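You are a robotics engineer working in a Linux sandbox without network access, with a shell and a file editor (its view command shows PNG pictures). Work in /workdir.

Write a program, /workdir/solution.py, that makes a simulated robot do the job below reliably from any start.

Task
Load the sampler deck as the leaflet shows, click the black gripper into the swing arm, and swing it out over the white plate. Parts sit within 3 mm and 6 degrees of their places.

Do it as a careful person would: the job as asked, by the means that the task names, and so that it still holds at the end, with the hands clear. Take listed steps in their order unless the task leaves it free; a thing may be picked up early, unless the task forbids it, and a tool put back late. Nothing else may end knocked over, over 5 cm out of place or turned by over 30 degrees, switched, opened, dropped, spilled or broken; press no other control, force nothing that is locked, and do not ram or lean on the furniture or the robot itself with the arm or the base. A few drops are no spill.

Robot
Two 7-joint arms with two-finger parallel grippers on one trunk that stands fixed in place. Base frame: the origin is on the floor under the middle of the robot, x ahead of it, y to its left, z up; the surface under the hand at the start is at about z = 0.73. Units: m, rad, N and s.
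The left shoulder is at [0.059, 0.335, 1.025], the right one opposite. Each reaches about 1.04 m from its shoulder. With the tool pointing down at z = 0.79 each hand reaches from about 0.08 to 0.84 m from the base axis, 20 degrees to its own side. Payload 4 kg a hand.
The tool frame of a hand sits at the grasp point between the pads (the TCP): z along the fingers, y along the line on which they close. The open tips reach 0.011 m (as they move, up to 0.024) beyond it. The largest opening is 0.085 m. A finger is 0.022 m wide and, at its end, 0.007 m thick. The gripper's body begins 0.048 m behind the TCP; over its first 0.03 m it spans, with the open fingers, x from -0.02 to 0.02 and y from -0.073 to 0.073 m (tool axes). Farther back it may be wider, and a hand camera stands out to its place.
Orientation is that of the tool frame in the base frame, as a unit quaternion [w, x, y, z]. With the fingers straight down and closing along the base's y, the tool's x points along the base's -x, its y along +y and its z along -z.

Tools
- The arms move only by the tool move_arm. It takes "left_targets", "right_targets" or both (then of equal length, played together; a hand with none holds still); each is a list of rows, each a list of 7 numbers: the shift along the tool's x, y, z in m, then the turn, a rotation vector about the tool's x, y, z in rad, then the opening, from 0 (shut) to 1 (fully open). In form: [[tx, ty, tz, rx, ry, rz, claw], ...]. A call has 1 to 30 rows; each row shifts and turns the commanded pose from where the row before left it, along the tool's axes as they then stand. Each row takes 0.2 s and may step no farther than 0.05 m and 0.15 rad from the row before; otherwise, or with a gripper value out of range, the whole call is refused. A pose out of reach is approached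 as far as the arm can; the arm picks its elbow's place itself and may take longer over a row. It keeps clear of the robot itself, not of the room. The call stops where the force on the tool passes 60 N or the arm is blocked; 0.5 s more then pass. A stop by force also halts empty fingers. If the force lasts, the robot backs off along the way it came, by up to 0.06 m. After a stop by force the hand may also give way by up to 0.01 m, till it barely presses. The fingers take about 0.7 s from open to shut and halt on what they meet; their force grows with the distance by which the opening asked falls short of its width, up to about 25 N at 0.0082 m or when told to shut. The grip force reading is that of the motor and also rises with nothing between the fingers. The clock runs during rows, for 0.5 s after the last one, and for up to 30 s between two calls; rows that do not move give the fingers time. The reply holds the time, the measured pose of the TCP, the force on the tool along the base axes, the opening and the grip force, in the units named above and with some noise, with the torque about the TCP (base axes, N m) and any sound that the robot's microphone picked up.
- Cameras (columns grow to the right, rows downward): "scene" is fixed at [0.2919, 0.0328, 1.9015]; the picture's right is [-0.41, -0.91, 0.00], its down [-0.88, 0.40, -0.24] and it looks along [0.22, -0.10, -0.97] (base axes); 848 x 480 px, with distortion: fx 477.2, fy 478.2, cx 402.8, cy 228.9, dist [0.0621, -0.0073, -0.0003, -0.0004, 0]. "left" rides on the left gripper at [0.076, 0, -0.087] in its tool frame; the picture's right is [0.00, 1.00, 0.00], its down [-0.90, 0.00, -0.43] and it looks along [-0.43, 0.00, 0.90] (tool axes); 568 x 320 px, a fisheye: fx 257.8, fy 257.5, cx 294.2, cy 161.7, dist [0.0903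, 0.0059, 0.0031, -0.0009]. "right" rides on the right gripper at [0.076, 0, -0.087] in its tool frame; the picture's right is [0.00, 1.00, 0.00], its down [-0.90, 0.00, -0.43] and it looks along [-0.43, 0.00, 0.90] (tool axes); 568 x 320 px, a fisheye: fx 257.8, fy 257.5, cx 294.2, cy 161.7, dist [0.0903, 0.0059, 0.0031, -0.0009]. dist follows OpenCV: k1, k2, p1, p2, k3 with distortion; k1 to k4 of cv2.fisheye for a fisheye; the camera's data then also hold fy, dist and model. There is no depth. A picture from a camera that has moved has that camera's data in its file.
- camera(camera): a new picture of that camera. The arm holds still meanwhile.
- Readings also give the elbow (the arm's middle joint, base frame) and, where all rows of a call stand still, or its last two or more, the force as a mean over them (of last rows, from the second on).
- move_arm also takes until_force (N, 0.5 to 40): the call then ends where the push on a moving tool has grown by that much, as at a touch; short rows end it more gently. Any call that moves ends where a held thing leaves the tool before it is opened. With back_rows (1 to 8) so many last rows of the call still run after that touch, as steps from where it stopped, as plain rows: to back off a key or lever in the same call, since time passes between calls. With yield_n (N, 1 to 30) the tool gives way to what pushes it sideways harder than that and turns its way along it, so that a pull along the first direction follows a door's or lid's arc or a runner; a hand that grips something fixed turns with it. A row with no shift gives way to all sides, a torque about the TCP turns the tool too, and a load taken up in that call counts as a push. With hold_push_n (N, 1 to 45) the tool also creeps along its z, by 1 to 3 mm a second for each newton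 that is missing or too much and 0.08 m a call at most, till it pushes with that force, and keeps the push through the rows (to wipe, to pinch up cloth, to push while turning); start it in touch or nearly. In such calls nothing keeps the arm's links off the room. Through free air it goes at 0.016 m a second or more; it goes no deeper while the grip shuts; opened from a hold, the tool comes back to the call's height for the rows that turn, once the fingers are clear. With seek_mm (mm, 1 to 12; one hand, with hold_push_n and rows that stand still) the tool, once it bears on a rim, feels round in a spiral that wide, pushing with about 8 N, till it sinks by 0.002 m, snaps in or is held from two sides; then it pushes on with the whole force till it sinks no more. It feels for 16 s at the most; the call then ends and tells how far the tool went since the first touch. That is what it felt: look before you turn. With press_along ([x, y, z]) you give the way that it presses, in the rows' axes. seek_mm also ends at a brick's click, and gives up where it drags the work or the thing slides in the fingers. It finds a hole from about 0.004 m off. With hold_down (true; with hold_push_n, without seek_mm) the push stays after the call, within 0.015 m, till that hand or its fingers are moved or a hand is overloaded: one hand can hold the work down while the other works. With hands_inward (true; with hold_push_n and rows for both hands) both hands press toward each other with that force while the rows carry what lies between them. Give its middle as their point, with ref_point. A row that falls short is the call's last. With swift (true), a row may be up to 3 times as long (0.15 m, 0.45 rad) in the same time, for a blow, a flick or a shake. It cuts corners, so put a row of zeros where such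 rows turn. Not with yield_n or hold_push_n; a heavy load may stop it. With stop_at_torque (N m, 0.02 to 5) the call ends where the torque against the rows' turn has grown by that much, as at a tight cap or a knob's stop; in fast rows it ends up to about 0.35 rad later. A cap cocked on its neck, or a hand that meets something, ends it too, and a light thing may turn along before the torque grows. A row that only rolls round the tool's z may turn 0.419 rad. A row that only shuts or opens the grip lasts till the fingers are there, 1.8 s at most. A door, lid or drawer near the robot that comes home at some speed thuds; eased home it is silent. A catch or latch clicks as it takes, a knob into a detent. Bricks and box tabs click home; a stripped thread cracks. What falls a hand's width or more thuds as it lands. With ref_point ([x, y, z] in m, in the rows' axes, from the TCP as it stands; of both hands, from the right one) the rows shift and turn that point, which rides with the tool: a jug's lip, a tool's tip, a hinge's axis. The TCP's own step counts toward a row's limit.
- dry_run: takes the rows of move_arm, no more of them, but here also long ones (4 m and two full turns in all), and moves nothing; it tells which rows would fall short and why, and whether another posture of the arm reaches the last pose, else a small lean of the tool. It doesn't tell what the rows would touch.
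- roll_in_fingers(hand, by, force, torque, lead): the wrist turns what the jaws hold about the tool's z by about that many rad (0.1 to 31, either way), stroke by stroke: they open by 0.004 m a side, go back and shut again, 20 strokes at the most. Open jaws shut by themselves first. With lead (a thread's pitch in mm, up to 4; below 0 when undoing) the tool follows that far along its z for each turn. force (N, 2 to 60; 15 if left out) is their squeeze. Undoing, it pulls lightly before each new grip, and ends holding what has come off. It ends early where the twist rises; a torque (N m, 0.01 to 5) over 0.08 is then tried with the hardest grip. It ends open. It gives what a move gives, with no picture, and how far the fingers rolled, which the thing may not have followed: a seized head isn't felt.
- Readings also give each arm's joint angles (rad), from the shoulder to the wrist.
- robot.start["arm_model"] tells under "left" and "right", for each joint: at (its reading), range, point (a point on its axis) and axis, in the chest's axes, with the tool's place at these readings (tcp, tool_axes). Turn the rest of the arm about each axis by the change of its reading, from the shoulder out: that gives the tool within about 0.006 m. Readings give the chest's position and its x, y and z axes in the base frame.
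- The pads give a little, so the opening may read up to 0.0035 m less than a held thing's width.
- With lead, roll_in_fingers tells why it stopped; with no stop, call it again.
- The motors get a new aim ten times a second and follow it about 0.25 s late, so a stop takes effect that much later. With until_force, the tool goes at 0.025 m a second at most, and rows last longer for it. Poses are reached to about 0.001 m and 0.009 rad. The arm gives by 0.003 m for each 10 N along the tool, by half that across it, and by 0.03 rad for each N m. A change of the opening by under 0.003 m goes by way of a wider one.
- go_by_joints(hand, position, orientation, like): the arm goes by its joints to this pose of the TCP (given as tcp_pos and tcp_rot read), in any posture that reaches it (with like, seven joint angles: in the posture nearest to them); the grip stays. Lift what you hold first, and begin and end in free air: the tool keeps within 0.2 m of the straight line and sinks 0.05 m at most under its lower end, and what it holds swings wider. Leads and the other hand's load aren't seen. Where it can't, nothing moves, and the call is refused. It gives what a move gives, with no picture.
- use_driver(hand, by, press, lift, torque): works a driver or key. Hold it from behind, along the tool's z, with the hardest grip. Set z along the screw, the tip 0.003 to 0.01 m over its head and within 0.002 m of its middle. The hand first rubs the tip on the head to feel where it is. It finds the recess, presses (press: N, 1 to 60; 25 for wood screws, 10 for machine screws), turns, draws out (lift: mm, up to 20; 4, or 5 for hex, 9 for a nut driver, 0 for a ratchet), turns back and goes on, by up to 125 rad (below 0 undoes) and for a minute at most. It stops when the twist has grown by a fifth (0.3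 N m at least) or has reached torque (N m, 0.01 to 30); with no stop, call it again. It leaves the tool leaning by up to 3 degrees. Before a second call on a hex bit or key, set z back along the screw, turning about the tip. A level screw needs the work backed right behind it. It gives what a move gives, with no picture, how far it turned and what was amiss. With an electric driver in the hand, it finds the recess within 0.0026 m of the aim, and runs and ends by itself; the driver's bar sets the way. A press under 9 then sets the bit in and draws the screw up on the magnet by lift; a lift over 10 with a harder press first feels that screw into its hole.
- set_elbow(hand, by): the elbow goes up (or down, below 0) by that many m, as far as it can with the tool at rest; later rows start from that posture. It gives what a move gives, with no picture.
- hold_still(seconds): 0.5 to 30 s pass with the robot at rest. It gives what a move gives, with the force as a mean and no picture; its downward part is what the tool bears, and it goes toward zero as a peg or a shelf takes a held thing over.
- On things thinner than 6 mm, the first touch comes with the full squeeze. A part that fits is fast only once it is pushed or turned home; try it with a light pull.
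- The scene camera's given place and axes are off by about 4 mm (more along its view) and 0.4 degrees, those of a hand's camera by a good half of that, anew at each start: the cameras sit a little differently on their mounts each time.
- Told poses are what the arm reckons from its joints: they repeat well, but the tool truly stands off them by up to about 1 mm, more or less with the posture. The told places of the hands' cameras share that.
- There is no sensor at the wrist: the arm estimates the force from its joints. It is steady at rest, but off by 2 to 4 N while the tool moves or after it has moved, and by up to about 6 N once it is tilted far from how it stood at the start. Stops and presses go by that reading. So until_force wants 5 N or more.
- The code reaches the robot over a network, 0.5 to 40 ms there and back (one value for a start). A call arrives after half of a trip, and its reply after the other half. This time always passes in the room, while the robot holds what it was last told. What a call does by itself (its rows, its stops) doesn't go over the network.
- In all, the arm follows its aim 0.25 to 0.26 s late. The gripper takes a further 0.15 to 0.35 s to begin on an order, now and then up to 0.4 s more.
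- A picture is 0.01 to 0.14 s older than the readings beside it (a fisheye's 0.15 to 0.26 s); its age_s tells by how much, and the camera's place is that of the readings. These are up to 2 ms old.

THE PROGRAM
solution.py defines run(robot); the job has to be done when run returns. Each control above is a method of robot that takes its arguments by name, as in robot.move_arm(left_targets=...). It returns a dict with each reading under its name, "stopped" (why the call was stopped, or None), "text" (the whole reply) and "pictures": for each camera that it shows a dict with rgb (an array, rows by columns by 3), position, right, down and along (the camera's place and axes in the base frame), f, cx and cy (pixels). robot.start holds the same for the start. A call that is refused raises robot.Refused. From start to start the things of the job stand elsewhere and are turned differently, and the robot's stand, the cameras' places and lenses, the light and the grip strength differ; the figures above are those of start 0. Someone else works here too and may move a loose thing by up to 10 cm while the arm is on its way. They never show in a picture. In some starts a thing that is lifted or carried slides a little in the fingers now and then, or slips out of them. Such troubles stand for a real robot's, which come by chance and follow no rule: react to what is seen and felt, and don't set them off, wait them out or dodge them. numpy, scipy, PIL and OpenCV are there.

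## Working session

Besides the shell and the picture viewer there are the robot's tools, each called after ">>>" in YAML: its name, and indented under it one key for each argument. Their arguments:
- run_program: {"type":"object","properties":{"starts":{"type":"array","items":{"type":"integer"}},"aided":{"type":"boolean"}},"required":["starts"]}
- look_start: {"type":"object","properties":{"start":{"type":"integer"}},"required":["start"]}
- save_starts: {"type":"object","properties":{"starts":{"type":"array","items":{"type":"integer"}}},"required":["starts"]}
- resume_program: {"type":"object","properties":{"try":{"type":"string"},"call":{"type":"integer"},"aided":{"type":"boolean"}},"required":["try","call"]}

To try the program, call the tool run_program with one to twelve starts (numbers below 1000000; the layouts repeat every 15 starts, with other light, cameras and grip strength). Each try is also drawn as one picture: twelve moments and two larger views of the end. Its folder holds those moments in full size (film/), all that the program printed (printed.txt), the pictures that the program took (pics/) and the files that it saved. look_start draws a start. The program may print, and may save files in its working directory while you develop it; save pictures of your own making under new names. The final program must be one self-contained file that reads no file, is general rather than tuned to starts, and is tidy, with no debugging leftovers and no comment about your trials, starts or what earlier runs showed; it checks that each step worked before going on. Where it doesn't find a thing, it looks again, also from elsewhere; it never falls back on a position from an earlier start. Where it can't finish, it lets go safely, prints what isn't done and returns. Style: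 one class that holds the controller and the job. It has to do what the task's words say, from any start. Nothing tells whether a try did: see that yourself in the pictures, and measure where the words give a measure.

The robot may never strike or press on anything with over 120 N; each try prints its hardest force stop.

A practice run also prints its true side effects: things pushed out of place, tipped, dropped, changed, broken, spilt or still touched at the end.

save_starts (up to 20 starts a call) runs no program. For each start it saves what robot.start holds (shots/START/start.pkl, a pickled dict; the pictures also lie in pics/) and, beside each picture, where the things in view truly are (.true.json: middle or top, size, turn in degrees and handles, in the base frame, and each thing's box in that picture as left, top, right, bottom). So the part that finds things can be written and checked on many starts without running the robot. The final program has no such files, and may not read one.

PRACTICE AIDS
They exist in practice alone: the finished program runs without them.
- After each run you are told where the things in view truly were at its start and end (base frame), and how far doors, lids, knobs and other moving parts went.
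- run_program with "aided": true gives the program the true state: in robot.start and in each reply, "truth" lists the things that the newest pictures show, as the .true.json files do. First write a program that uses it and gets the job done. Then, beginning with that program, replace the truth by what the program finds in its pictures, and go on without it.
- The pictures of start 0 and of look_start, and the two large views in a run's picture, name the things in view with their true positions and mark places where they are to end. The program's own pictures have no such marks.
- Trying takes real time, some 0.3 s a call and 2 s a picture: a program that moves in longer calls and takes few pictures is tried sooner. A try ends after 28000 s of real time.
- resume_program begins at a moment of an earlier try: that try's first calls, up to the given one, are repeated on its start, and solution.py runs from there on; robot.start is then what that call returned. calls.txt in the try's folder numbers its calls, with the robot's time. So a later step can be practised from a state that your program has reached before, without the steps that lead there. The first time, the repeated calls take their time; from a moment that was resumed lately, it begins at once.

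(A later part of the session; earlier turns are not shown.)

>>> run_program:
  starts: [43,54,38,19]
  aided: true

```text
start 43: the program ran to its end; ended at 301 s after 137 calls; force stops 0; side effects: none; picture: runs/049_start43/film.png
truly, at the start (base frame, m): tip rack middle [0.417, 0.267, 0.757], turned -141.0 degrees; tube block middle [0.373, -0.079, 0.745], turned -36.0 degrees; blue trough middle [0.392, 0.14, 0.751], turned 125.0 degrees; orange trough middle [0.742, 0.365, 0.751], turned 57.0 degrees; assay plate middle [0.387, -0.344, 0.739], turned 100.0 degrees; plate cover middle [0.568, -0.385, 0.741], turned -107.0 degrees; dye vial middle [0.552, -0.294, 0.761], turned -40.0 degrees; waste cup middle [0.835, -0.378, 0.757], turned -91.0 degrees; red cryo tube middle [0.594, 0.242, 0.762], turned 149.0 degrees; yellow cryo tube middle [0.545, 0.279, 0.762], turned 96.0 degrees; green cryo tube middle [0.55, 0.169, 0.762], turned 162.0 degrees; purple cryo tube middle [0.856, 0.217, 0.762], turned -124.0 degrees; plate gripper middle [0.46, -0.211, 0.782], turned 49.0 degrees; swing arm middle [0.655, -0.2, 0.849], turned to 0.0 degrees (shut 0.0, open 90.0); cryo tube stand middle [0.74, 0.225, 0.742], turned -90.0 degrees; green fitting middle [0.398, 0.53, 0.736], turned 0.0 degrees
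truly, at the end (base frame, m): tip rack middle [0.545, 0.075, 0.769], turned 90.0 degrees; tube block middle [0.373, -0.079, 0.745], turned -36.0 degrees; blue trough middle [0.392, 0.14, 0.751], turned 125.0 degrees; orange trough middle [0.742, 0.365, 0.751], turned 57.0 degrees; assay plate middle [0.545, -0.175, 0.751], turned -90.0 degrees; plate cover middle [0.568, -0.385, 0.741], turned -107.0 degrees; dye vial middle [0.647, -0.02, 0.773], turned 5.0 degrees; waste cup middle [0.647, 0.065, 0.77], turned -46.0 degrees; red cryo tube middle [0.594, 0.242, 0.762], turned 149.0 degrees; yellow cryo tube middle [0.545, 0.279, 0.762], turned 96.0 degrees; green cryo tube middle [0.55, 0.169, 0.762], turned 162.0 degrees; purple cryo tube middle [0.856, 0.217, 0.762], turned -124.0 degrees; plate gripper middle [0.46, -0.211, 0.782], turned 49.0 degrees; green fitting middle [0.398, 0.53, 0.736], turned 0.0 degrees; blue fitting middle [0.361, 0.518, 0.736], turned 0.0 degrees; roller middle [0.495, -0.543, 0.742], turned -90.0 degrees
truly, parts that move: swing arm turns from 0 (shut) to 90 (open) degrees: 0 at the start, 0 to 0 on the way, 0 at the end

start 54: the program ran to its end; ended at 752 s after 463 calls; force stops 0; side effects: none; picture: runs/049_start54/film.png
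truly, at the start (base frame, m): tip rack middle [0.369, 0.121, 0.757], turned -71.0 degrees; tube block middle [0.616, 0.372, 0.745], turned 177.0 degrees; blue trough middle [0.448, 0.298, 0.751], turned 19.0 degrees; orange trough middle [0.786, 0.457, 0.751], turned 138.0 degrees; assay plate middle [0.583, -0.295, 0.739], turned -74.0 degrees; plate cover middle [0.647, -0.199, 0.741], turned -85.0 degrees; dye vial middle [0.366, -0.298, 0.761], turned 27.0 degrees; waste cup middle [0.824, -0.259, 0.757], turned -82.0 degrees; red cryo tube middle [0.696, 0.14, 0.762], turned 127.0 degrees; yellow cryo tube middle [0.528, 0.28, 0.762], turned 143.0 degrees; green cryo tube middle [0.859, 0.285, 0.762], turned 169.0 degrees; purple cryo tube middle [0.634, 0.233, 0.762], turned 41.0 degrees; plate gripper middle [0.38, -0.123, 0.782], turned -73.0 degrees; swing arm middle [0.655, -0.1, 0.849], turned to 0.0 degrees (shut 0.0, open 90.0); cryo tube stand middle [0.74, 0.325, 0.742], turned -90.0 degrees
truly, at the end (base frame, m): tip rack middle [0.369, 0.121, 0.757], turned -71.0 degrees; tube block middle [0.616, 0.372, 0.745], turned 177.0 degrees; blue trough middle [0.448, 0.298, 0.751], turned 19.0 degrees; orange trough middle [0.786, 0.457, 0.751], turned 138.0 degrees; assay plate middle [0.857, -0.293, 0.739], turned -177.0 degrees; plate cover middle [0.647, -0.199, 0.741], turned -85.0 degrees; dye vial middle [0.647, 0.08, 0.773], turned -48.0 degrees; waste cup middle [0.647, 0.165, 0.77], turned -112.0 degrees; red cryo tube middle [0.696, 0.14, 0.762], turned 127.0 degrees; yellow cryo tube middle [0.528, 0.28, 0.762], turned 143.0 degrees; purple cryo tube middle [0.634, 0.233, 0.762], turned 41.0 degrees; plate gripper middle [0.38, -0.123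, 0.782], turned -73.0 degrees; roller middle [0.495, -0.401, 0.742], turned -90.0 degrees; roller middle [0.495, -0.443, 0.742], turned -90.0 degrees; swing arm middle [0.655, -0.1, 0.849], turned to 0.0 degrees (shut 0.0, open 90.0); roller middle [0.495, -0.485, 0.742], turned -90.0 degrees
truly, parts that move: swing arm turns from 0 (shut) to 90 (open) degrees: 0 at the start, 0 to 0 on the way, 0 at the end
Setback with the assay plate: the fingers met something.
Setback with the assay plate: the fingers met something.
Setback with the assay plate: the fingers met something.
Setback with the assay plate: the fingers met something.
Setback with the assay plate: the fingers met something.
Setback with the assay plate: the fingers met something.
Setback with the assay plate: the fingers met something.
Setback with the assay plate: the fingers met something.
Setback with the assay plate: the fingers met something.
Setback with the assay plate: the fingers met something.
Setback with the assay plate: the fingers met something.
Setback with the assay plate: the fingers met something.
Traceback (most recent call last):
  File "solution.py", line 2050, in run
    d.install(name)
    ~~~~~~~~~^^^^^^
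  File "solution.py", line 1855, in install
    raise self.Unfinished(f"the {name} would not go to its place")
<run_path>.DeckLoader.Unfinished: the assay plate would not go to its place

start 38: the program ran to its end; ended at 605 s after 338 calls; force stops 0; side effects: none; picture: runs/049_start38/film.png
truly, at the start (base frame, m): tip rack middle [0.723, 0.379, 0.757], turned -101.0 degrees; tube block middle [0.459, 0.171, 0.745], turned -7.0 degrees; blue trough middle [0.392, 0.007, 0.751], turned -113.0 degrees; orange trough middle [0.533, 0.298, 0.751], turned 147.0 degrees; assay plate middle [0.548, -0.398, 0.739], turned -119.0 degrees; plate cover middle [0.619, -0.292, 0.741], turned -79.0 degrees; dye vial middle [0.699, -0.377, 0.761], turned 149.0 degrees; waste cup middle [0.871, -0.341, 0.757], turned 152.0 degrees; red cryo tube middle [0.318, 0.218, 0.762], turned -137.0 degrees; yellow cryo tube middle [0.714, -0.081, 0.762], turned -178.0 degrees; green cryo tube middle [0.882, 0.231, 0.762], turned 98.0 degrees; purple cryo tube middle [0.651, 0.152, 0.762], turned 7.0 degrees; plate gripper middle [0.391, -0.169, 0.782], turned 36.0 degrees; swing arm middle [0.655, -0.2, 0.849], turned to 0.0 degrees (shut 0.0, open 90.0); cryo tube stand middle [0.74, 0.225, 0.742], turned -90.0 degrees
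truly, at the end (base frame, m): tip rack middle [0.545, 0.075, 0.769], turned -90.0 degrees; tube block middle [0.459, 0.171, 0.745], turned -7.0 degrees; blue trough middle [0.392, 0.007, 0.751], turned -113.0 degrees; orange trough middle [0.533, 0.298, 0.751], turned 147.0 degrees; assay plate middle [0.545, -0.175, 0.751], turned 90.0 degrees; plate cover middle [0.619, -0.292, 0.741], turned -79.0 degrees; dye vial middle [0.648, -0.019, 0.773], turned 126.0 degrees; waste cup middle [0.648, 0.066, 0.77], turned -148.0 degrees; red cryo tube middle [0.318, 0.218, 0.762], turned -137.0 degrees; yellow cryo tube middle [0.714, -0.081, 0.762], turned -178.0 degrees; purple cryo tube middle [0.651, 0.152, 0.762], turned 7.0 degrees; plate gripper middle [0.391, -0.169, 0.782], turned 36.0 degrees; green fitting middle [0.398, 0.53, 0.736], turned 0.0 degrees; roller middle [0.495, -0.543, 0.742], turned -90.0 degrees; roller middle [0.495, -0.585, 0.742], turned -90.0 degrees; yellow fitting middle [0.324, 0.53, 0.736], turned 0.0 degrees
truly, parts that move: swing arm turns from 0 (shut) to 90 (open) degrees: 0 at the start, 0 to 0 on the way, 0 at the end
Setback with the assay plate: the fingers met something.
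Setback with the assay plate: the fingers met something.
Setback with the assay plate: the fingers met something.
Setback with the assay plate: the fingers met something.
Setback with the assay plate: the fingers met something.
Setback with the tip rack: it is not where it was.

start 19: the program ran to its end; ended at 307 s after 152 calls; force stops 0; side effects: none; picture: runs/049_start19/film.png
truly, at the start (base frame, m): tip rack middle [0.595, 0.398, 0.757], turned 5.0 degrees; tube block middle [0.439, 0.052, 0.745], turned 104.0 degrees; blue trough middle [0.762, 0.142, 0.751], turned -171.0 degrees; orange trough middle [0.451, 0.257, 0.751], turned -169.0 degrees; assay plate middle [0.723, -0.374, 0.739], turned -148.0 degrees; plate cover middle [0.672, -0.257, 0.741], turned -85.0 degrees; dye vial middle [0.597, -0.333, 0.761], turned 6.0 degrees; waste cup middle [0.831, -0.305, 0.757], turned 79.0 degrees; red cryo tube middle [0.64, 0.207, 0.762], turned -97.0 degrees; yellow cryo tube middle [0.722, 0.388, 0.762], turned 88.0 degrees; green cryo tube middle [0.669, 0.333, 0.762], turned -142.0 degrees; purple cryo tube middle [0.882, 0.226, 0.762], turned -64.0 degrees; plate gripper middle [0.494, -0.353, 0.782], turned -146.0 degrees; swing arm middle [0.705, -0.15, 0.849], turned to 0.0 degrees (shut 0.0, open 90.0); blue fitting middle [0.411, 0.568, 0.736], turned 0.0 degrees; cryo tube stand middle [0.79, 0.275, 0.742], turned -90.0 degrees
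truly, at the end (base frame, m): tip rack middle [0.595, 0.125, 0.769], turned 90.0 degrees; tube block middle [0.439, 0.052, 0.745], turned 104.0 degrees; blue trough middle [0.762, 0.142, 0.751], turned -171.0 degrees; orange trough middle [0.451, 0.257, 0.751], turned -169.0 degrees; assay plate middle [0.595, -0.125, 0.751], turned 90.0 degrees; plate cover middle [0.672, -0.257, 0.741], turned -85.0 degrees; dye vial middle [0.697, 0.031, 0.773], turned -8.0 degrees; waste cup middle [0.697, 0.115, 0.77], turned 109.0 degrees; red cryo tube middle [0.64, 0.207, 0.762], turned -97.0 degrees; yellow cryo tube middle [0.722, 0.388, 0.762], turned 88.0 degrees; green cryo tube middle [0.669, 0.333, 0.762], turned -142.0 degrees; purple cryo tube middle [0.882, 0.226, 0.762], turned -64.0 degrees; plate gripper middle [0.494, -0.353, 0.782], turned -146.0 degrees; green fitting middle [0.448, 0.58, 0.736], turned 0.0 degrees; white fitting middle [0.337, 0.568, 0.736], turned 0.0 degrees; red fitting middle [0.3, 0.58, 0.736], turned 0.0 degrees
truly, parts that move: swing arm turns from 0 (shut) to 90 (open) degrees: 0 at the start, 0 to 0 on the way, 0 at the end
```

```bash
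cd /workdir && cp dev/final_041.py solution.py; for s in 43 54 38 19; do echo "--- $s"; grep "=====\|######\|SETBACK\|astray\|no spot\|STOP\|\] grip\|Error" runs/049_start$s/log.txt | cut -c1-150 | tail -n +5; done
```

```text
--- 43
[55 100s] no spot for assay plate
[55 100s] ===== assay plate right w 0.054 turn 0 final lean -0 cost 2.5 [70.0, 70.0]
[60 111s] grip F[-0.4, -1.5, 2.0] op0.054 g30.6
[70 130s] ===== tip rack right w 0.05 turn 0 RELAY lean 10 cost 1.3 [66.0, 66.0]
[76 142s] grip F[-0.2, -1.1, 0.0] op0.05 g30.3
[96 192s] astray tip rack m 0.72 [840.5, -418.1, 730.0] up 1.00 TRUE-est [0, -1, 0] tilt 0
[96 192s] ###### shoved tip rack r 0.786 crosswise by -0
[96 192s] ===== SWIVEL tip rack along 0.020 right w 0.05 cost 6.0 78.7
[101 210s] grip F[-0.6, -1.4, 6.0] op0.0552 g29.3
[109 228s] astray tip rack m 0.70 [850.4, -431.3, 730.0] up 1.00 TRUE-est [1, -2, 0] tilt 0
[109 228s] ===== SWIVEL tip rack along 0.000 right w 0.05 cost 2.3 78.8
[114 246s] grip F[-0.9, -1.4, 5.4] op0.0508 g30.8
[122 263s] astray tip rack m 0.70 [851.2, -432.4, 730.0] up 1.00 TRUE-est [0, -2, 0] tilt 0
[122 263s] ===== tip rack right w 0.05 turn 0 final lean 30 cost 2.0 [66.0, 66.0]
[127 279s] grip F[0.0, -1.2, 2.3] op0.05 g30.4
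--- 54
[55 108s] ===== assay plate right w 0.054 turn 0 RELAY lean -0 cost 1.8 [70.0, 70.0]
[60 119s] grip F[0.4, 0.4, 2.0] op0.054 g32.3
[79 161s] astray assay plate m 0.74 [857.2, -292.8, 729.0] up 1.00 TRUE-est [0, 0, 1] tilt 0
[79 161s] ###### shoved assay plate r 0.799 crosswise by 0
[79 161s] ===== DRAW 0.075 assay plate along 0.000 right w 0.054 cost -3.6 16.0
[84 172s] note assay plate SETBACK the fingers met something
[92 186s] astray assay plate m 0.77 [857.3, -292.7, 729.0] up 1.00 TRUE-est [0, 0, 1] tilt 0
[92 186s] ===== DRAW 0.075 assay plate along 0.000 right w 0.054 cost -1.6 16.0
[97 196s] note assay plate SETBACK the fingers met something
[105 211s] astray assay plate m 0.74 [857.1, -292.7, 729.0] up 1.00 TRUE-est [0, 0, 1] tilt 0
[124 230s] astray assay plate m 0.74 [857.2, -292.4, 730.1] up 1.00 TRUE-est [0, -1, -1] tilt 0
[124 230s] ===== DRAW 0.075 assay plate along 0.000 right w 0.054 cost 0.4 16.0
[130 250s] note assay plate SETBACK the fingers met something
[139 266s] astray assay plate m 0.75 [857.2, -292.8, 729.0] up 1.00 TRUE-est [0, 0, 1] tilt 0
[158 285s] astray assay plate m 0.73 [857.4, -292.7, 729.0] up 1.00 TRUE-est [0, 0, 1] tilt 0
[158 285s] ===== DRAW 0.075 assay plate along 0.000 right w 0.054 cost 2.4 16.0
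[164 299s] note assay plate SETBACK the fingers met something
[172 313s] astray assay plate m 0.75 [857.1, -292.9, 729.0] up 1.00 TRUE-est [0, 0, 1] tilt 0
[191 332s] astray assay plate m 0.74 [857.4, -292.7, 729.0] up 1.00 TRUE-est [0, 0, 1] tilt 0
[191 332s] ===== DRAW 0.075 assay plate along 0.044 right w 0.054 cost 3.4 16.0
[199 349s] note assay plate SETBACK the fingers met something
[207 363s] astray assay plate m 0.74 [857.0, -292.8, 729.0] up 1.00 TRUE-est [0, 0, 1] tilt 0
[226 381s] astray assay plate m 0.72 [857.2, -292.5, 730.1] up 1.00 TRUE-est [0, 0, 0] tilt 0
[226 381s] ===== DRAW 0.050 assay plate along 0.022 right w 0.054 cost 4.9 16.0
[232 402s] note assay plate SETBACK the fingers met something
[240 417s] astray assay plate m 0.77 [857.1, -292.8, 729.0] up 1.00 TRUE-est [0, 0, 1] tilt 0
[259 434s] astray assay plate m 0.72 [857.1, -292.4, 729.9] up 1.00 TRUE-est [0, -1, 0] tilt 0
[259 434s] ===== DRAW 0.075 assay plate along 0.000 right w 0.054 cost 6.4 16.0
[266 457s] note assay plate SETBACK the fingers met something
[274 471s] astray assay plate m 0.76 [857.1, -292.7, 729.0] up 1.00 TRUE-est [0, 0, 1] tilt 0
[293 489s] astray assay plate m 0.72 [857.6, -292.7, 729.0] up 1.00 TRUE-est [-1, 0, 1] tilt 0
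[293 489s] ===== DRAW 0.075 assay plate along 0.044 right w 0.054 cost 7.4 16.0
[300 504s] note assay plate SETBACK the fingers met something
[309 520s] astray assay plate m 0.76 [857.1, -292.8, 729.0] up 1.00 TRUE-est [0, 0, 1] tilt 0
[328 538s] astray assay plate m 0.74 [857.2, -292.4, 730.2] up 1.00 TRUE-est [0, -1, -1] tilt 0
[328 538s] ===== DRAW 0.050 assay plate along 0.022 right w 0.054 cost 8.9 16.0
[334 558s] note assay plate SETBACK the fingers met something
[342 573s] astray assay plate m 0.75 [857.2, -292.8, 729.0] up 1.00 TRUE-est [0, 0, 1] tilt 0
[361 591s] astray assay plate m 0.73 [857.2, -292.8, 729.0] up 1.00 TRUE-est [0, 0, 1] tilt 0
[361 591s] ===== DRAW 0.075 assay plate along 0.000 right w 0.054 cost 10.4 16.0
[368 605s] note assay plate SETBACK the fingers met something
[376 620s] astray assay plate m 0.77 [857.2, -292.8, 729.0] up 1.00 TRUE-est [0, 0, 1] tilt 0
[395 638s] astray assay plate m 0.73 [856.6, -292.0, 730.7] up 1.00 TRUE-est [1, -1, -1] tilt 0
[395 638s] ===== DRAW 0.075 assay plate along 0.044 right w 0.054 cost 11.4 16.0
[402 661s] note assay plate SETBACK the fingers met something
[411 677s] astray assay plate m 0.75 [857.1, -292.8, 729.0] up 1.00 TRUE-est [0, 0, 1] tilt 0
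[430 696s] astray assay plate m 0.74 [857.2, -292.2, 730.4] up 1.00 TRUE-est [0, -1, -1] tilt 0
[430 696s] ===== DRAW 0.050 assay plate along 0.022 right w 0.054 cost 12.9 16.0
[436 718s] note assay plate SETBACK the fingers met something
[444 733s] astray assay plate m 0.75 [857.0, -292.8, 729.0] up 1.00 TRUE-est [0, 0, 1] tilt 0
[463 752s] astray assay plate m 0.73 [857.3, -292.8, 729.0] up 1.00 TRUE-est [0, 0, 1] tilt 0
--- 38
[56 107s] ===== assay plate right w 0.054 turn 0 RELAY lean -0 cost 1.8 [70.0, 70.0]
[61 119s] grip F[2.2, -1.0, 0.9] op0.054 g25.6
[80 160s] astray assay plate m 0.77 [855.3, -420.7, 729.0] up 1.00 TRUE-est [0, 0, 1] tilt 0
[80 160s] ###### shoved assay plate r 0.801 crosswise by 0
[80 160s] ===== DRAW 0.075 assay plate along 0.000 right w 0.054 cost -3.6 16.0
[85 171s] note assay plate SETBACK the fingers met something
[93 186s] astray assay plate m 0.78 [855.4, -420.6, 729.0] up 1.00 TRUE-est [0, 0, 1] tilt 0
[93 186s] ===== DRAW 0.075 assay plate along 0.000 right w 0.054 cost -1.6 16.0
[98 196s] note assay plate SETBACK the fingers met something
[106 211s] astray assay plate m 0.77 [855.3, -420.4, 729.0] up 1.00 TRUE-est [0, -1, 1] tilt 0
[125 228s] astray assay plate m 0.74 [854.5, -420.0, 731.2] up 1.00 TRUE-est [1, -1, -2] tilt 0
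[125 228s] ===== DRAW 0.075 assay plate along 0.000 right w 0.054 cost -0.3 16.0
[131 250s] note assay plate SETBACK the fingers met something
[139 265s] astray assay plate m 0.78 [855.4, -420.6, 729.0] up 1.00 TRUE-est [0, 0, 1] tilt 0
[158 283s] astray assay plate m 0.72 [855.3, -421.5, 729.0] up 1.00 TRUE-est [0, 0, 1] tilt 0
[158 283s] ===== DRAW 0.075 assay plate along 0.000 right w 0.054 cost 2.4 16.0
[164 296s] note assay plate SETBACK the fingers met something
[173 313s] astray assay plate m 0.79 [855.2, -420.5, 729.0] up 1.00 TRUE-est [0, -1, 1] tilt 0
[192 332s] astray assay plate m 0.73 [855.4, -421.6, 729.0] up 1.00 TRUE-est [0, 1, 1] tilt 0
[192 332s] ===== DRAW 0.075 assay plate along -0.044 right w 0.054 cost 3.5 16.0
[199 348s] note assay plate SETBACK the fingers met something
[207 363s] astray assay plate m 0.78 [855.3, -420.4, 729.0] up 1.00 TRUE-est [0, -1, 1] tilt 0
[226 380s] astray assay plate m 0.75 [855.2, -421.3, 729.0] up 1.00 TRUE-est [0, 0, 1] tilt 0
[226 380s] ===== DRAW 0.050 assay plate along 0.022 right w 0.054 cost 4.9 16.0
[234 401s] grip F[1.0, -2.1, -0.4] op0.0164 g0.1
[242 416s] astray assay plate m 0.77 [821.2, -408.5, 729.0] up 1.00 TRUE-est [0, -1, 1] tilt 0
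[261 433s] astray assay plate m 0.75 [820.8, -408.9, 730.9] up 1.00 TRUE-est [0, 0, -1] tilt 0
[261 433s] ===== SWIVEL assay plate along 0.000 right w 0.054 cost 6.4 83.1
[267 460s] grip F[0.3, 0.6, 2.5] op0.058 g25.8
[276 480s] astray assay plate m 0.73 [821.7, -407.7, 729.0] up 1.00 TRUE-est [-1, -1, 1] tilt 0
[295 498s] astray assay plate m 0.74 [820.8, -408.0, 731.3] up 1.00 TRUE-est [0, -1, -2] tilt 0
[295 498s] ===== assay plate right w 0.054 turn 0 final lean 20 cost 8.3 [70.0, 70.0]
[302 535s] grip F[0.3, -0.9, 0.5] op0.054 g25.5
[311 548s] no spot for tip rack
[311 548s] ===== tip rack left w 0.05 turn 0 final lean 10 cost 2.8 [59.0, 66.0]
[314 556s] note tip rack SETBACK it is not where it was
[322 570s] astray tip rack m 0.65 [794.4, 336.2, 730.2] up 1.00 TRUE-est [0, -1, 0] tilt 0
[322 570s] ===== tip rack left w 0.05 turn 0 final lean 10 cost 2.9 [66.0, 66.0]
[327 586s] grip F[0.5, 0.6, 0.3] op0.05 g25.6
--- 19
[57 101s] ===== assay plate right w 0.054 turn 0 RELAY lean -0 cost 1.8 [70.0, 70.0]
[62 113s] grip F[1.1, -0.3, 0.6] op0.054 g35.4
[81 153s] astray assay plate m 0.87 [859.1, -376.2, 729.0] up 1.00 TRUE-est [0, 0, 1] tilt 0
[81 153s] ###### shoved assay plate r 0.801 crosswise by -0
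[81 153s] ===== DRAW 0.075 assay plate along 0.000 right w 0.054 cost -3.6 16.0
[87 170s] grip F[0.0, 0.1, 1.1] op0.016 g0.1
[95 185s] astray assay plate m 0.90 [797.8, -371.9, 729.0] up 1.00 TRUE-est [0, 0, 1] tilt 0
[95 185s] ===== SWIVEL assay plate along 0.000 right w 0.054 cost 1.7 83.1
[100 198s] grip F[-0.5, 1.1, 3.3] op0.0593 g35.5
[109 217s] astray assay plate m 0.89 [798.5, -371.9, 729.0] up 1.00 TRUE-est [0, 0, 1] tilt 0
[109 217s] ===== SWIVEL assay plate along 0.000 right w 0.054 cost 1.3 83.1
[114 231s] grip F[1.2, -0.4, 6.2] op0.0593 g35.5
[122 245s] astray assay plate m 0.87 [799.2, -370.5, 729.0] up 1.00 TRUE-est [0, 1, 1] tilt 0
[122 245s] ===== assay plate right w 0.054 turn 0 final lean 20 cost 2.6 [70.0, 70.0]
[127 259s] grip F[0.2, 1.0, 2.7] op0.054 g36.2
[136 272s] no spot for tip rack
[136 272s] ===== tip rack left w 0.05 turn 0 final lean -0 cost 0.6 [66.0, 66.0]
[142 289s] grip F[1.3, -1.1, -1.0] op0.0502 g35.8
```

```bash
cd /workdir && sed -n '80,87p' runs/049_start54/calls.txt | cut -c1-260; awk '$1>=80 && $1<=86' runs/049_start54/joints.txt | sed 's/.*\] \(\[[^]]*\] \[[^]]*\] \[[^]]*\]\)$/\1/' ; sed -n '/shoved assay/,/SETBACK/p' runs/049_start54/log.txt; awk '$1>=82 && $1<=88' runs/049_start19/joints.txt | sed 's/.*\] \(\[[^]]*\] \[[^]]*\] \[[^]]*\]\)$/\1/'; grep -n "TABLE_TOP\b.*=\|^FIXTURES" -A6 src/20_models.py | head -40
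```

```text
80 168.3 s move_arm
81 168.3 s camera
82 169.4 s move_arm
83 170.4 s move_arm
84 171.6 s move_arm
85 173.5 s move_arm
86 175.6 s move_arm
87 179.1 s move_arm
[0.8694, -0.2913, 0.8208] [-0.045, 1.1, -0.234, 0.918, 0.311, 0.63, -0.157] [0.4331, -0.3519, 1.2168]
[0.8769, -0.2927, 0.8071] [-0.042, 1.131, -0.229, 0.894, 0.312, 0.613, -0.154] [0.4392, -0.352, 1.205]
[0.878, -0.2923, 0.8072] [-0.042, 1.131, -0.225, 0.897, 0.312, 0.602, -0.155] [0.4389, -0.3509, 1.2051]
[0.879, -0.2923, 0.8047] [-0.035, 1.131, -0.215, 0.909, 0.316, 0.581, -0.166] [0.4401, -0.349, 1.2049]
[0.8778, -0.292, 0.805] [-0.037, 1.133, -0.22, 0.897, 0.312, 0.6, -0.161] [0.4401, -0.3499, 1.2038]
[0.844, -0.2945, 0.8654] [-0.056, 0.976, -0.227, 1.042, 0.298, 0.623, -0.168] [0.407, -0.3549, 1.262]
[79 161s] ###### shoved assay plate r 0.799 crosswise by 0
[79 161s] ===== DRAW 0.075 assay plate along 0.000 right w 0.054 cost -3.6 16.0
[81 168s] take  v31 [-0.3, -0.8, 0.0] [0.0, 0.0, -0.0] agr 0.80 m 0.80 n123 TRUE-est [0, 1, 1] tilt 0
[84 172s] note assay plate SETBACK the fingers met something
[0.8709, -0.3775, 0.8199] [-0.091, 1.094, -0.075, 0.902, 0.094, 0.63, -0.044] [0.4319, -0.369, 1.2178]
[0.8787, -0.3774, 0.8076] [-0.084, 1.126, -0.068, 0.874, 0.098, 0.62, -0.045] [0.4381, -0.3672, 1.2061]
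[0.9055, -0.3787, 0.7598] [-0.075, 1.272, -0.059, 0.695, 0.093, 0.651, -0.049] [0.4611, -0.365, 1.1491]
[0.8308, -0.374, 0.7596] [-0.075, 1.08, -0.04, 1.162, 0.101, 0.375, -0.08] [0.43, -0.363, 1.223]
[0.8404, -0.3748, 0.7596] [-0.077, 1.101, -0.044, 1.112, 0.099, 0.407, -0.077] [0.4341, -0.364, 1.2151]
[0.8405, -0.3748, 0.7597] [-0.077, 1.101, -0.044, 1.112, 0.099, 0.407, -0.077] [0.434, -0.3637, 1.216]
93:TABLE_TOP = prism(rectangle(3, 3), TABLE - 0.1, TABLE)
94-SWING_ARM = shape(prism(circle(0.038), 0.106, 0.134),
95-                  prism(rectangle(0.044, 0.022, 0.04), 0.109, 0.128, creases=False),
96-                  prism(rectangle(0.0245, 0.0245, SOCKET[0]), 0.107, SOCKET[2]),
97-                  mark(rectangle(0.012, 0.012, SOCKET[0]), SOCKET[2], tone=1))
98-POST = shape(prism(rectangle(0.044, 0.044), 0, 0.007), prism(rectangle(0.025, 0.025), 0, 0.091))
99-# What the hands keep clear of round the deck: the red post, the bench's other gear and its back
100:FIXTURES = [(POST, flat(-0.09, -0.235)),
101-            block((0.145, 0.185), (0.219, 0.351), 0.024), block((-0.228, -0.142), (0.465, 0.7), 0.12),
102-            block((-0.14, -0.02), (0.525, 0.7), 0.12), block((-0.1, 0.09), (-0.57, -0.435), 0.03),
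103-            block((-0.08, 0.09), (-0.7, -0.57), 0.08), block((0.39, 0.5), (-0.8, 0.8), 0.3),
104-            (LEAFLET, flat(0.105, 0.715)), (LEAFLET, flat(0.165, -0.68))]
105-
106-
```

```bash
cd /workdir && md5sum solution.py dev/final_041.py && wc -l src/*.py && cat src/50_robot.py
```

```text
ec73f0afad38aadd53de4a863affc608  solution.py
ec73f0afad38aadd53de4a863affc608  dev/final_041.py
    49 src/00_head.py
   173 src/10_geom.py
    94 src/15_arm.py
   106 src/20_models.py
   120 src/25_parts.py
   140 src/30_vision.py
   275 src/35_search.py
   294 src/40_plan.py
   315 src/50_robot.py
   397 src/55_job.py
  1963 total
# ---------------------------------------------------------------- the job

class DeckLoader:
    """Finds the parts, loads the sampler deck, mounts the gripper and swings it over the plate."""

    class Setback(Exception):
        """An attempt went wrong and has to be made anew."""

    class Unfinished(Exception):
        """A step of the job can't be done."""

    def __init__(self, robot):
        self.robot = robot
        self.station = {hand: np.array([0, 0, 0, side * (np.pi - robot.start[hand + "_joint angles"][6]), 0, 0])
                        for hand, side in SIDE.items()}
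        self.opening = {hand: OPEN for hand in SIDE}
        self.mount = {hand: np.eye(4) for hand in SIDE}  # how each camera sits off its told pose
        self.white = {hand: np.ones(3) for hand in SIDE}  # each camera's colour cast
        self.poses = {}  # where things were last seen
        self.seated = []  # the parts that are on their places
        self.strays = []  # the parts that have to be found again
        self.doubts = {name: 0 for name in PARTS}  # how often each part was missed where it was expected
        self.failures = []  # the plans that failed in the present step
        self.jams = 0  # how often the present part has stopped on a rim
        self.clicked = False  # whether the socket's catch was heard to take
        self.load = None  # what is in the fingers
        self.reply = None
        self.note(robot.start)

    # ------------------------------------------------------------ moving

    def note(self, reply):
        """Takes in the robot's latest readings."""
        self.reply = reply
        self.clicked = self.clicked or "snap" in str(reply.get("heard", ""))
        for hand in SIDE:
            self.station[hand] = pose_station(told_tool(reply, hand), self.station[hand][3])

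    def tool(self, hand):
        return station_pose(self.station[hand])

    def station_for(self, hand, pose):
        return pose_station(pose, self.station[hand][3])

    def move(self, paths, still=0, step=0.047, **options):
        """Leads hands through lists of stations, then rests for some rows. Tells whether nothing stopped them."""
        tracks = {hand: interpolate([self.station[hand], *path], step) for hand, path in paths.items()}
        count = max(map(len, tracks.values())) + still
        tracks = {hand: [self.station[hand], *track, *[track[-1]] * (count - len(track))]
                  for hand, track in tracks.items()}
        for first in range(0, count, 30):
            pieces = {hand: track[first:first + 31] for hand, track in tracks.items()}
            rows = {hand + "_targets": tool_rows(piece, self.opening[hand]) for hand, piece in pieces.items()}
            reply = self.robot.move_arm(**rows, **options)
            arrived = not reply["stopped"]
            for hand, piece in pieces.items():
                misses = [pose_distance(station_pose(station), told_tool(reply, hand)) for station in piece]
                self.station[hand] = piece[np.argmin(misses)]
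                arrived = arrived and misses[-1] < 0.02
            self.note(reply)
            if not arrived:
                return False
        return True

    def press(self, hand, station, step):
        """Moves gently to a station; one stop may be noise in the force, a second one is a touch."""
        return any(self.move({hand: [station]}, step=step, until_force=force) for force in (8, 10))

    def set_fingers(self, hand, opening):
        self.opening[hand] = opening
        self.move({hand: []}, still=6)

    def travel(self, hand, goal, still=SETTLE):
        """Leads a hand, with what it holds, round all known things to a station."""
        sag = posture(hand, self.station[hand]).elbow - self.reply[hand + "_elbow"][2]
        if sag > 0.025 and not self.load:
            self.note(self.robot.set_elbow(hand=hand, by=float(sag)))
        points = hand_points(round(max(self.opening[hand], self.reply[hand + "_opening"]), 3))[::2]
        if self.load:
            outline = self.load.part.points
            points = np.r_[points, apply(inverse(self.load.hold), np.r_[outline, outline - (0, 0, 0.008)])]
        path = route(hand, self.station[hand], goal, points, self.obstacles(), bool(self.load))
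        if path is None:
            raise self.Setback("no free way was found")
        if not self.move({hand: path}, still):
            raise self.Setback(self.reply["stopped"] or "the hand fell short of its goal")

    def park(self, hand):
        station = np.array([0.41, 0.56 * SIDE[hand], 1.0, np.pi * SIDE[hand], 0, 0])
        if np.linalg.norm(self.station[hand] - station) > 0.05:
            self.travel(hand, station, still=0)
        self.turn_shoulder_forward(hand)

    def park_both(self):
        for hand in SIDE:
            with suppress(self.Setback):
                self.park(hand)

    def turn_shoulder_forward(self, hand):
        """Brings an arm whose shoulder is turned backward into the posture in which it reaches across the table."""
        joints, position, orientation = (self.reply[hand + key] for key in ("_joint angles", "_tcp_pos", "_tcp_rot"))
        if abs(joints[0]) > np.pi / 2 and joints[1] < 0:
            with suppress(self.robot.Refused):
                self.note(self.robot.go_by_joints(hand=hand, position=position, orientation=orientation,
                                                  like=[0, 0.5, 0, joints[3], 0, *joints[5:]]))

    def draw_back(self, hand):
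        self.move({hand: [within_reach(hand, self.station_for(hand, backed(self.tool(hand))))]}, SETTLE, 0.02)

    def let_go(self, hand, opening):
        self.load = None
        self.set_fingers(hand, opening)
        self.draw_back(hand)

    # ------------------------------------------------------------ looking

    def view_of(self, hand, picture):
        view = make_view(picture, hand, self.tool(hand), self.reply[hand + "_opening"])
        view.pose, view.white = view.told @ self.mount[hand], self.white[hand]
        return view

    def look(self, hand):
        return self.view_of(hand, self.robot.camera(camera=hand)["pictures"][hand])

    def look_with_both(self, left, right):
        self.move({"left": [left], "right": [right]}, still=SETTLE)
        return [self.look(hand) for hand in SIDE]

    def look_around(self, point, distance=0.3):
        """Pictures of a place from three sides, taken by the hand that is nearer."""
        hand = "left" if point[1] > 0 else "right"
        with suppress(self.Setback):
            self.park(OTHER[hand])
        self.opening[hand] = OPEN
        views = []
        for yaw, lean_x, lean_y in ((115, 10, 0), (180, 0, 0), (245, 10, 0)):
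            with suppress(self.Setback):
                self.travel(hand, viewpoint(hand, point, distance, SIDE[hand] * yaw, lean_x, lean_y))
            views.append(self.look(hand))
        return views

    def survey(self, turn=0):
        """Pictures of the whole table, with both hands turned by some degrees from their usual way."""
        views = []
        for x, y, lean in ((-0.19, 0.13, 0), (0, 0.13, 20), (0.17, 0.13, 35), (0.17, -0.09, 35), (0, -0.09, 20),
                           (-0.19, -0.09, 0)):
            stations = [viewpoint(hand, self.on_deck((x, y + 0.24 * side, 0)), 0.38, (180 + turn) * side, lean)
                        for hand, side in SIDE.items()]
            views += self.look_with_both(*stations)
        return views

    def on_deck(self, points):
        return apply(self.poses["deck"], points)

    def work_area(self):
        """The middle of the part of the table on which loose parts are looked for, and how far it spans."""
        return self.on_deck((0.02, 0.02, 0))[:2], (0.38, 0.52)

    def things(self, *without):
        """The shapes and poses of everything known, except the named things."""
        fixtures = [(model, self.poses["deck"] @ pose) for model, pose in FIXTURES]
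        return fixtures + [(MODELS[name], pose) for name, pose in self.poses.items() if name not in without]

    def solids(self, *without):
        return [solid for thing in self.things(*without) for solid in placed_solids(*thing)]

    def obstacles(self):
        return self.solids() + [TABLE_TOP]

    def goal(self, name):
        """The pose in which a part belongs."""
        return self.poses[PARTS[name].base] @ PARTS[name].place

    def register(self, view, others=()):
        """Corrects a view by the deck and what is seated on it; returns the correction."""
        fixed = scene([(MODELS[name], self.poses[name]) for name in ("deck", "swing arm", *self.seated)])
        fit = fit_pose([view], fixed, np.eye(4), (0.001,) * 3 + (0.004,) * 3, (4, 2.5, 1.5), others, axes=view.tool)
        correction = inverse(fit.pose)
        view.pose, view.tool = correction @ view.pose, correction @ view.tool
        return correction

    # ------------------------------------------------------------ finding things

    def find_deck(self):
        """Looks for the deck in the first pictures and, till it is found, from other places over the table."""
        views = [self.view_of(hand, self.robot.start["pictures"][hand]) for hand in SIDE]
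        yaws = np.radians(np.arange(-21, 22, 1.5))
        for aim in (None, (0.6, 0.0), (0.6, 0.15), (0.6, -0.15), (0.45, 0.0)):
            if aim:
                stations = [viewpoint(hand, (aim[0], aim[1] + 0.15 * side, TABLE), 0.42, 180 * side, 15)
                            for hand, side in SIDE.items()]
                views = self.look_with_both(*stations)
            guesses = search(views, DECK, np.eye(4), (0.6, 0), (0.35, 0.55), yaws, 3, 0.003)
            fits = [fit_pose(views, DECK, guess.pose, (0.01, 0.01, 0, 0, 0, 0.03)) for guess in guesses]
            best = max(fits, key=lambda fit: fit.agreement, default=None)
            if best and best.agreement > LIKELY:
                self.poses["deck"] = best.pose
                return
        raise self.Unfinished("the deck was not found")

    def calibrate(self, views):
        """Fits the deck's place and the way both cameras sit on their mounts to all the pictures at once."""
        start = self.poses["deck"]

        def unpack(x):
            return start @ flat(x[0], x[1], 0, x[2]), {"left": frame(x[3:6], x[6:9]), "right": frame(x[9:12], x[12:])}

        def errors(x):
            deck, mount = unpack(x)
            return np.concatenate([edge_errors(m, deck, m.view.told @ mount[m.view.hand]) for m in matches])

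        x = np.zeros(15)
        sigma = np.array([0.01, 0.01, 0.03] + 2 * ([0.002] * 3 + [0.004] * 3))
        for reach in (7, 5, 3, 2, 1.5):
            matches = [m for m in (match_edges(view, DECK, self.poses["deck"], reach) for view in views) if m]
            x = robust_solve(errors, np.concatenate([match.weight for match in matches]), x, sigma, 0.6 * reach)
            self.poses["deck"], self.mount = unpack(x)
            for view in views:
                view.pose = view.told @ self.mount[view.hand]
        table = self.on_deck([(x, y, 0) for x in np.arange(-0.3, 0.13, 0.02) for y in np.arange(-0.42, 0.45, 0.02)
                              if abs(x) > 0.12 or abs(y) > 0.19])
        for hand in SIDE:
            self.white[hand] = white_balance([view for view in views if view.hand == hand], table)
        for view in views:
            view.white = self.white[view.hand]

    def find_leaflet(self, views):
        """Finds the leaflet's stand behind the deck, which the hands have to keep clear of."""
        feet = search(views, LEAFLET, np.eye(4), self.on_deck((0.18, -0.05, 0))[:2], (0.07, 0.12),
                      np.radians(np.arange(-12, 13, 1.5)), 1, 0.003)
        for foot in feet:
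            near = nearest_views(views, foot.pose, 8)
            fits = [fit_pose(near, LEAFLET, foot.pose @ flat(0, y), (0.005, 0.02, 0, 0, 0, 0.02), (9, 5, 2.5, 1.5))
                    for y in np.arange(-0.135, 0.14, 0.015)]
            self.poses["leaflet"] = max(fits, key=lambda fit: fit.agreement).pose

    def find_swing_arm(self, views):
        """Finds the angle of the swing arm, by the gripper too once that is in it."""
        pivot = self.poses["deck"] @ flat(*PIVOT, 0, -np.pi / 2)
        mounted = "black gripper" in self.seated
        model = scene([(SWING_ARM, np.eye(4))] + [(MODELS["black gripper"], PARTS["black gripper"].place)] * mounted)
        near, others = nearest_views(views, pivot, 6), self.solids("swing arm", *["black gripper"] * mounted)
        fits = [fit_pose(near, model, pivot @ flat(0, 0, 0, -angle), (0, 0, 0, 0, 0, 0.1), others=others)
                for angle in np.radians(np.arange(0, 91, 5))]
        arm = max(fits, key=lambda fit: fit.agreement).pose
        self.poses["swing arm"] = pivot if abs(wrap(heading(arm) - heading(pivot))) < AT_STOP else arm
        if mounted:
            self.poses["black gripper"] = self.goal("black gripper")

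    def find_parts(self, views):
        """Looks for the parts that are not yet known, standing anywhere on the table."""
        for name in SEARCH_ORDER:
            if name not in self.poses:
                fit = locate(views, PARTS[name], *self.work_area(), self.solids())
                self.log("note", name, "found %.2f" % fit.merit)
                if fit.merit > FOUND:
                    self.poses[name] = fit.pose

    def find_all(self):
        """Finds the deck, calibrates the cameras on it and finds everything else; looks again for what is missing."""
        self.find_deck()
        for hand in SIDE:
            self.turn_shoulder_forward(hand)
        views = []
        for yaw, lean in ((90, -15), (270, 15)):
            views += self.look_with_both(viewpoint("left", self.on_deck((-0.04, 0.15, 0)), 0.3, yaw, 10, lean),
                                         viewpoint("right", self.on_deck((-0.04, -0.15, 0)), 0.3, yaw - 360, 10, lean))
        views += self.survey()
        self.calibrate(views)
        self.find_leaflet(views)
        self.find_swing_arm(views)
        self.find_parts(views)
        for turn in (50, -50):
            if not set(PARTS) <= set(self.poses):
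                self.find_parts(self.survey(turn))
        missing = [name for name in PARTS if name not in self.poses]
        if missing:
            raise self.Unfinished("not found: " + ", ".join(missing))

    def notice_strays(self, view):
        """Notes the loose parts that have left their places in a picture; tells whether there are any."""
        for name in PARTS:
            if name in self.poses and name not in self.seated + self.strays and self.doubts[name] < 3:
                if is_gone(view, PARTS[name], self.poses[name], self.solids(name)):
                    self.log("note", name, "STRAY")
                    self.doubts[name] += 1
                    self.strays.append(name)
        return bool(self.strays)

    def find_astray(self, name, views, centre, span):
        """The best fit of a part on its place, or standing or lying on the table or the deck."""
        for view in views[:3]:
            self.notice_strays(view)
        part, goal = PARTS[name], self.goal(name)
        best = fit_resting(nearest_views(views, goal), part, goal, self.solids("deck"))
        if best.merit < SURE:
            known = scene(self.things(*self.strays))
            views = [unexplained(view, known) for view in views]
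            best = likeliest([best, locate_fallen(views, part, centre, span, self.poses["deck"], known.solids)])
        self.log("astray", name, best)
        return best

    def find_again(self, name, last):
        """Looks for a part round the place where it was last and, unless it is plainly there, all over the table."""
        self.strays = [other for other in self.strays if other != name]
        self.poses.pop(name, None)
        best = self.find_astray(name, self.look_around((*last[:2], TABLE)), last[:2], (0.17, 0.17))
        for turn in (0, 50):
            if best.merit < LIKELY or (turn == 0 and len(self.failures) > 1):
                self.park_both()
                best = likeliest([best, self.find_astray(name, self.survey(turn), *self.work_area())])
        if best.merit < FOUND:
            raise self.Unfinished(f"the {name} was lost")
        self.poses[name] = best.pose
```

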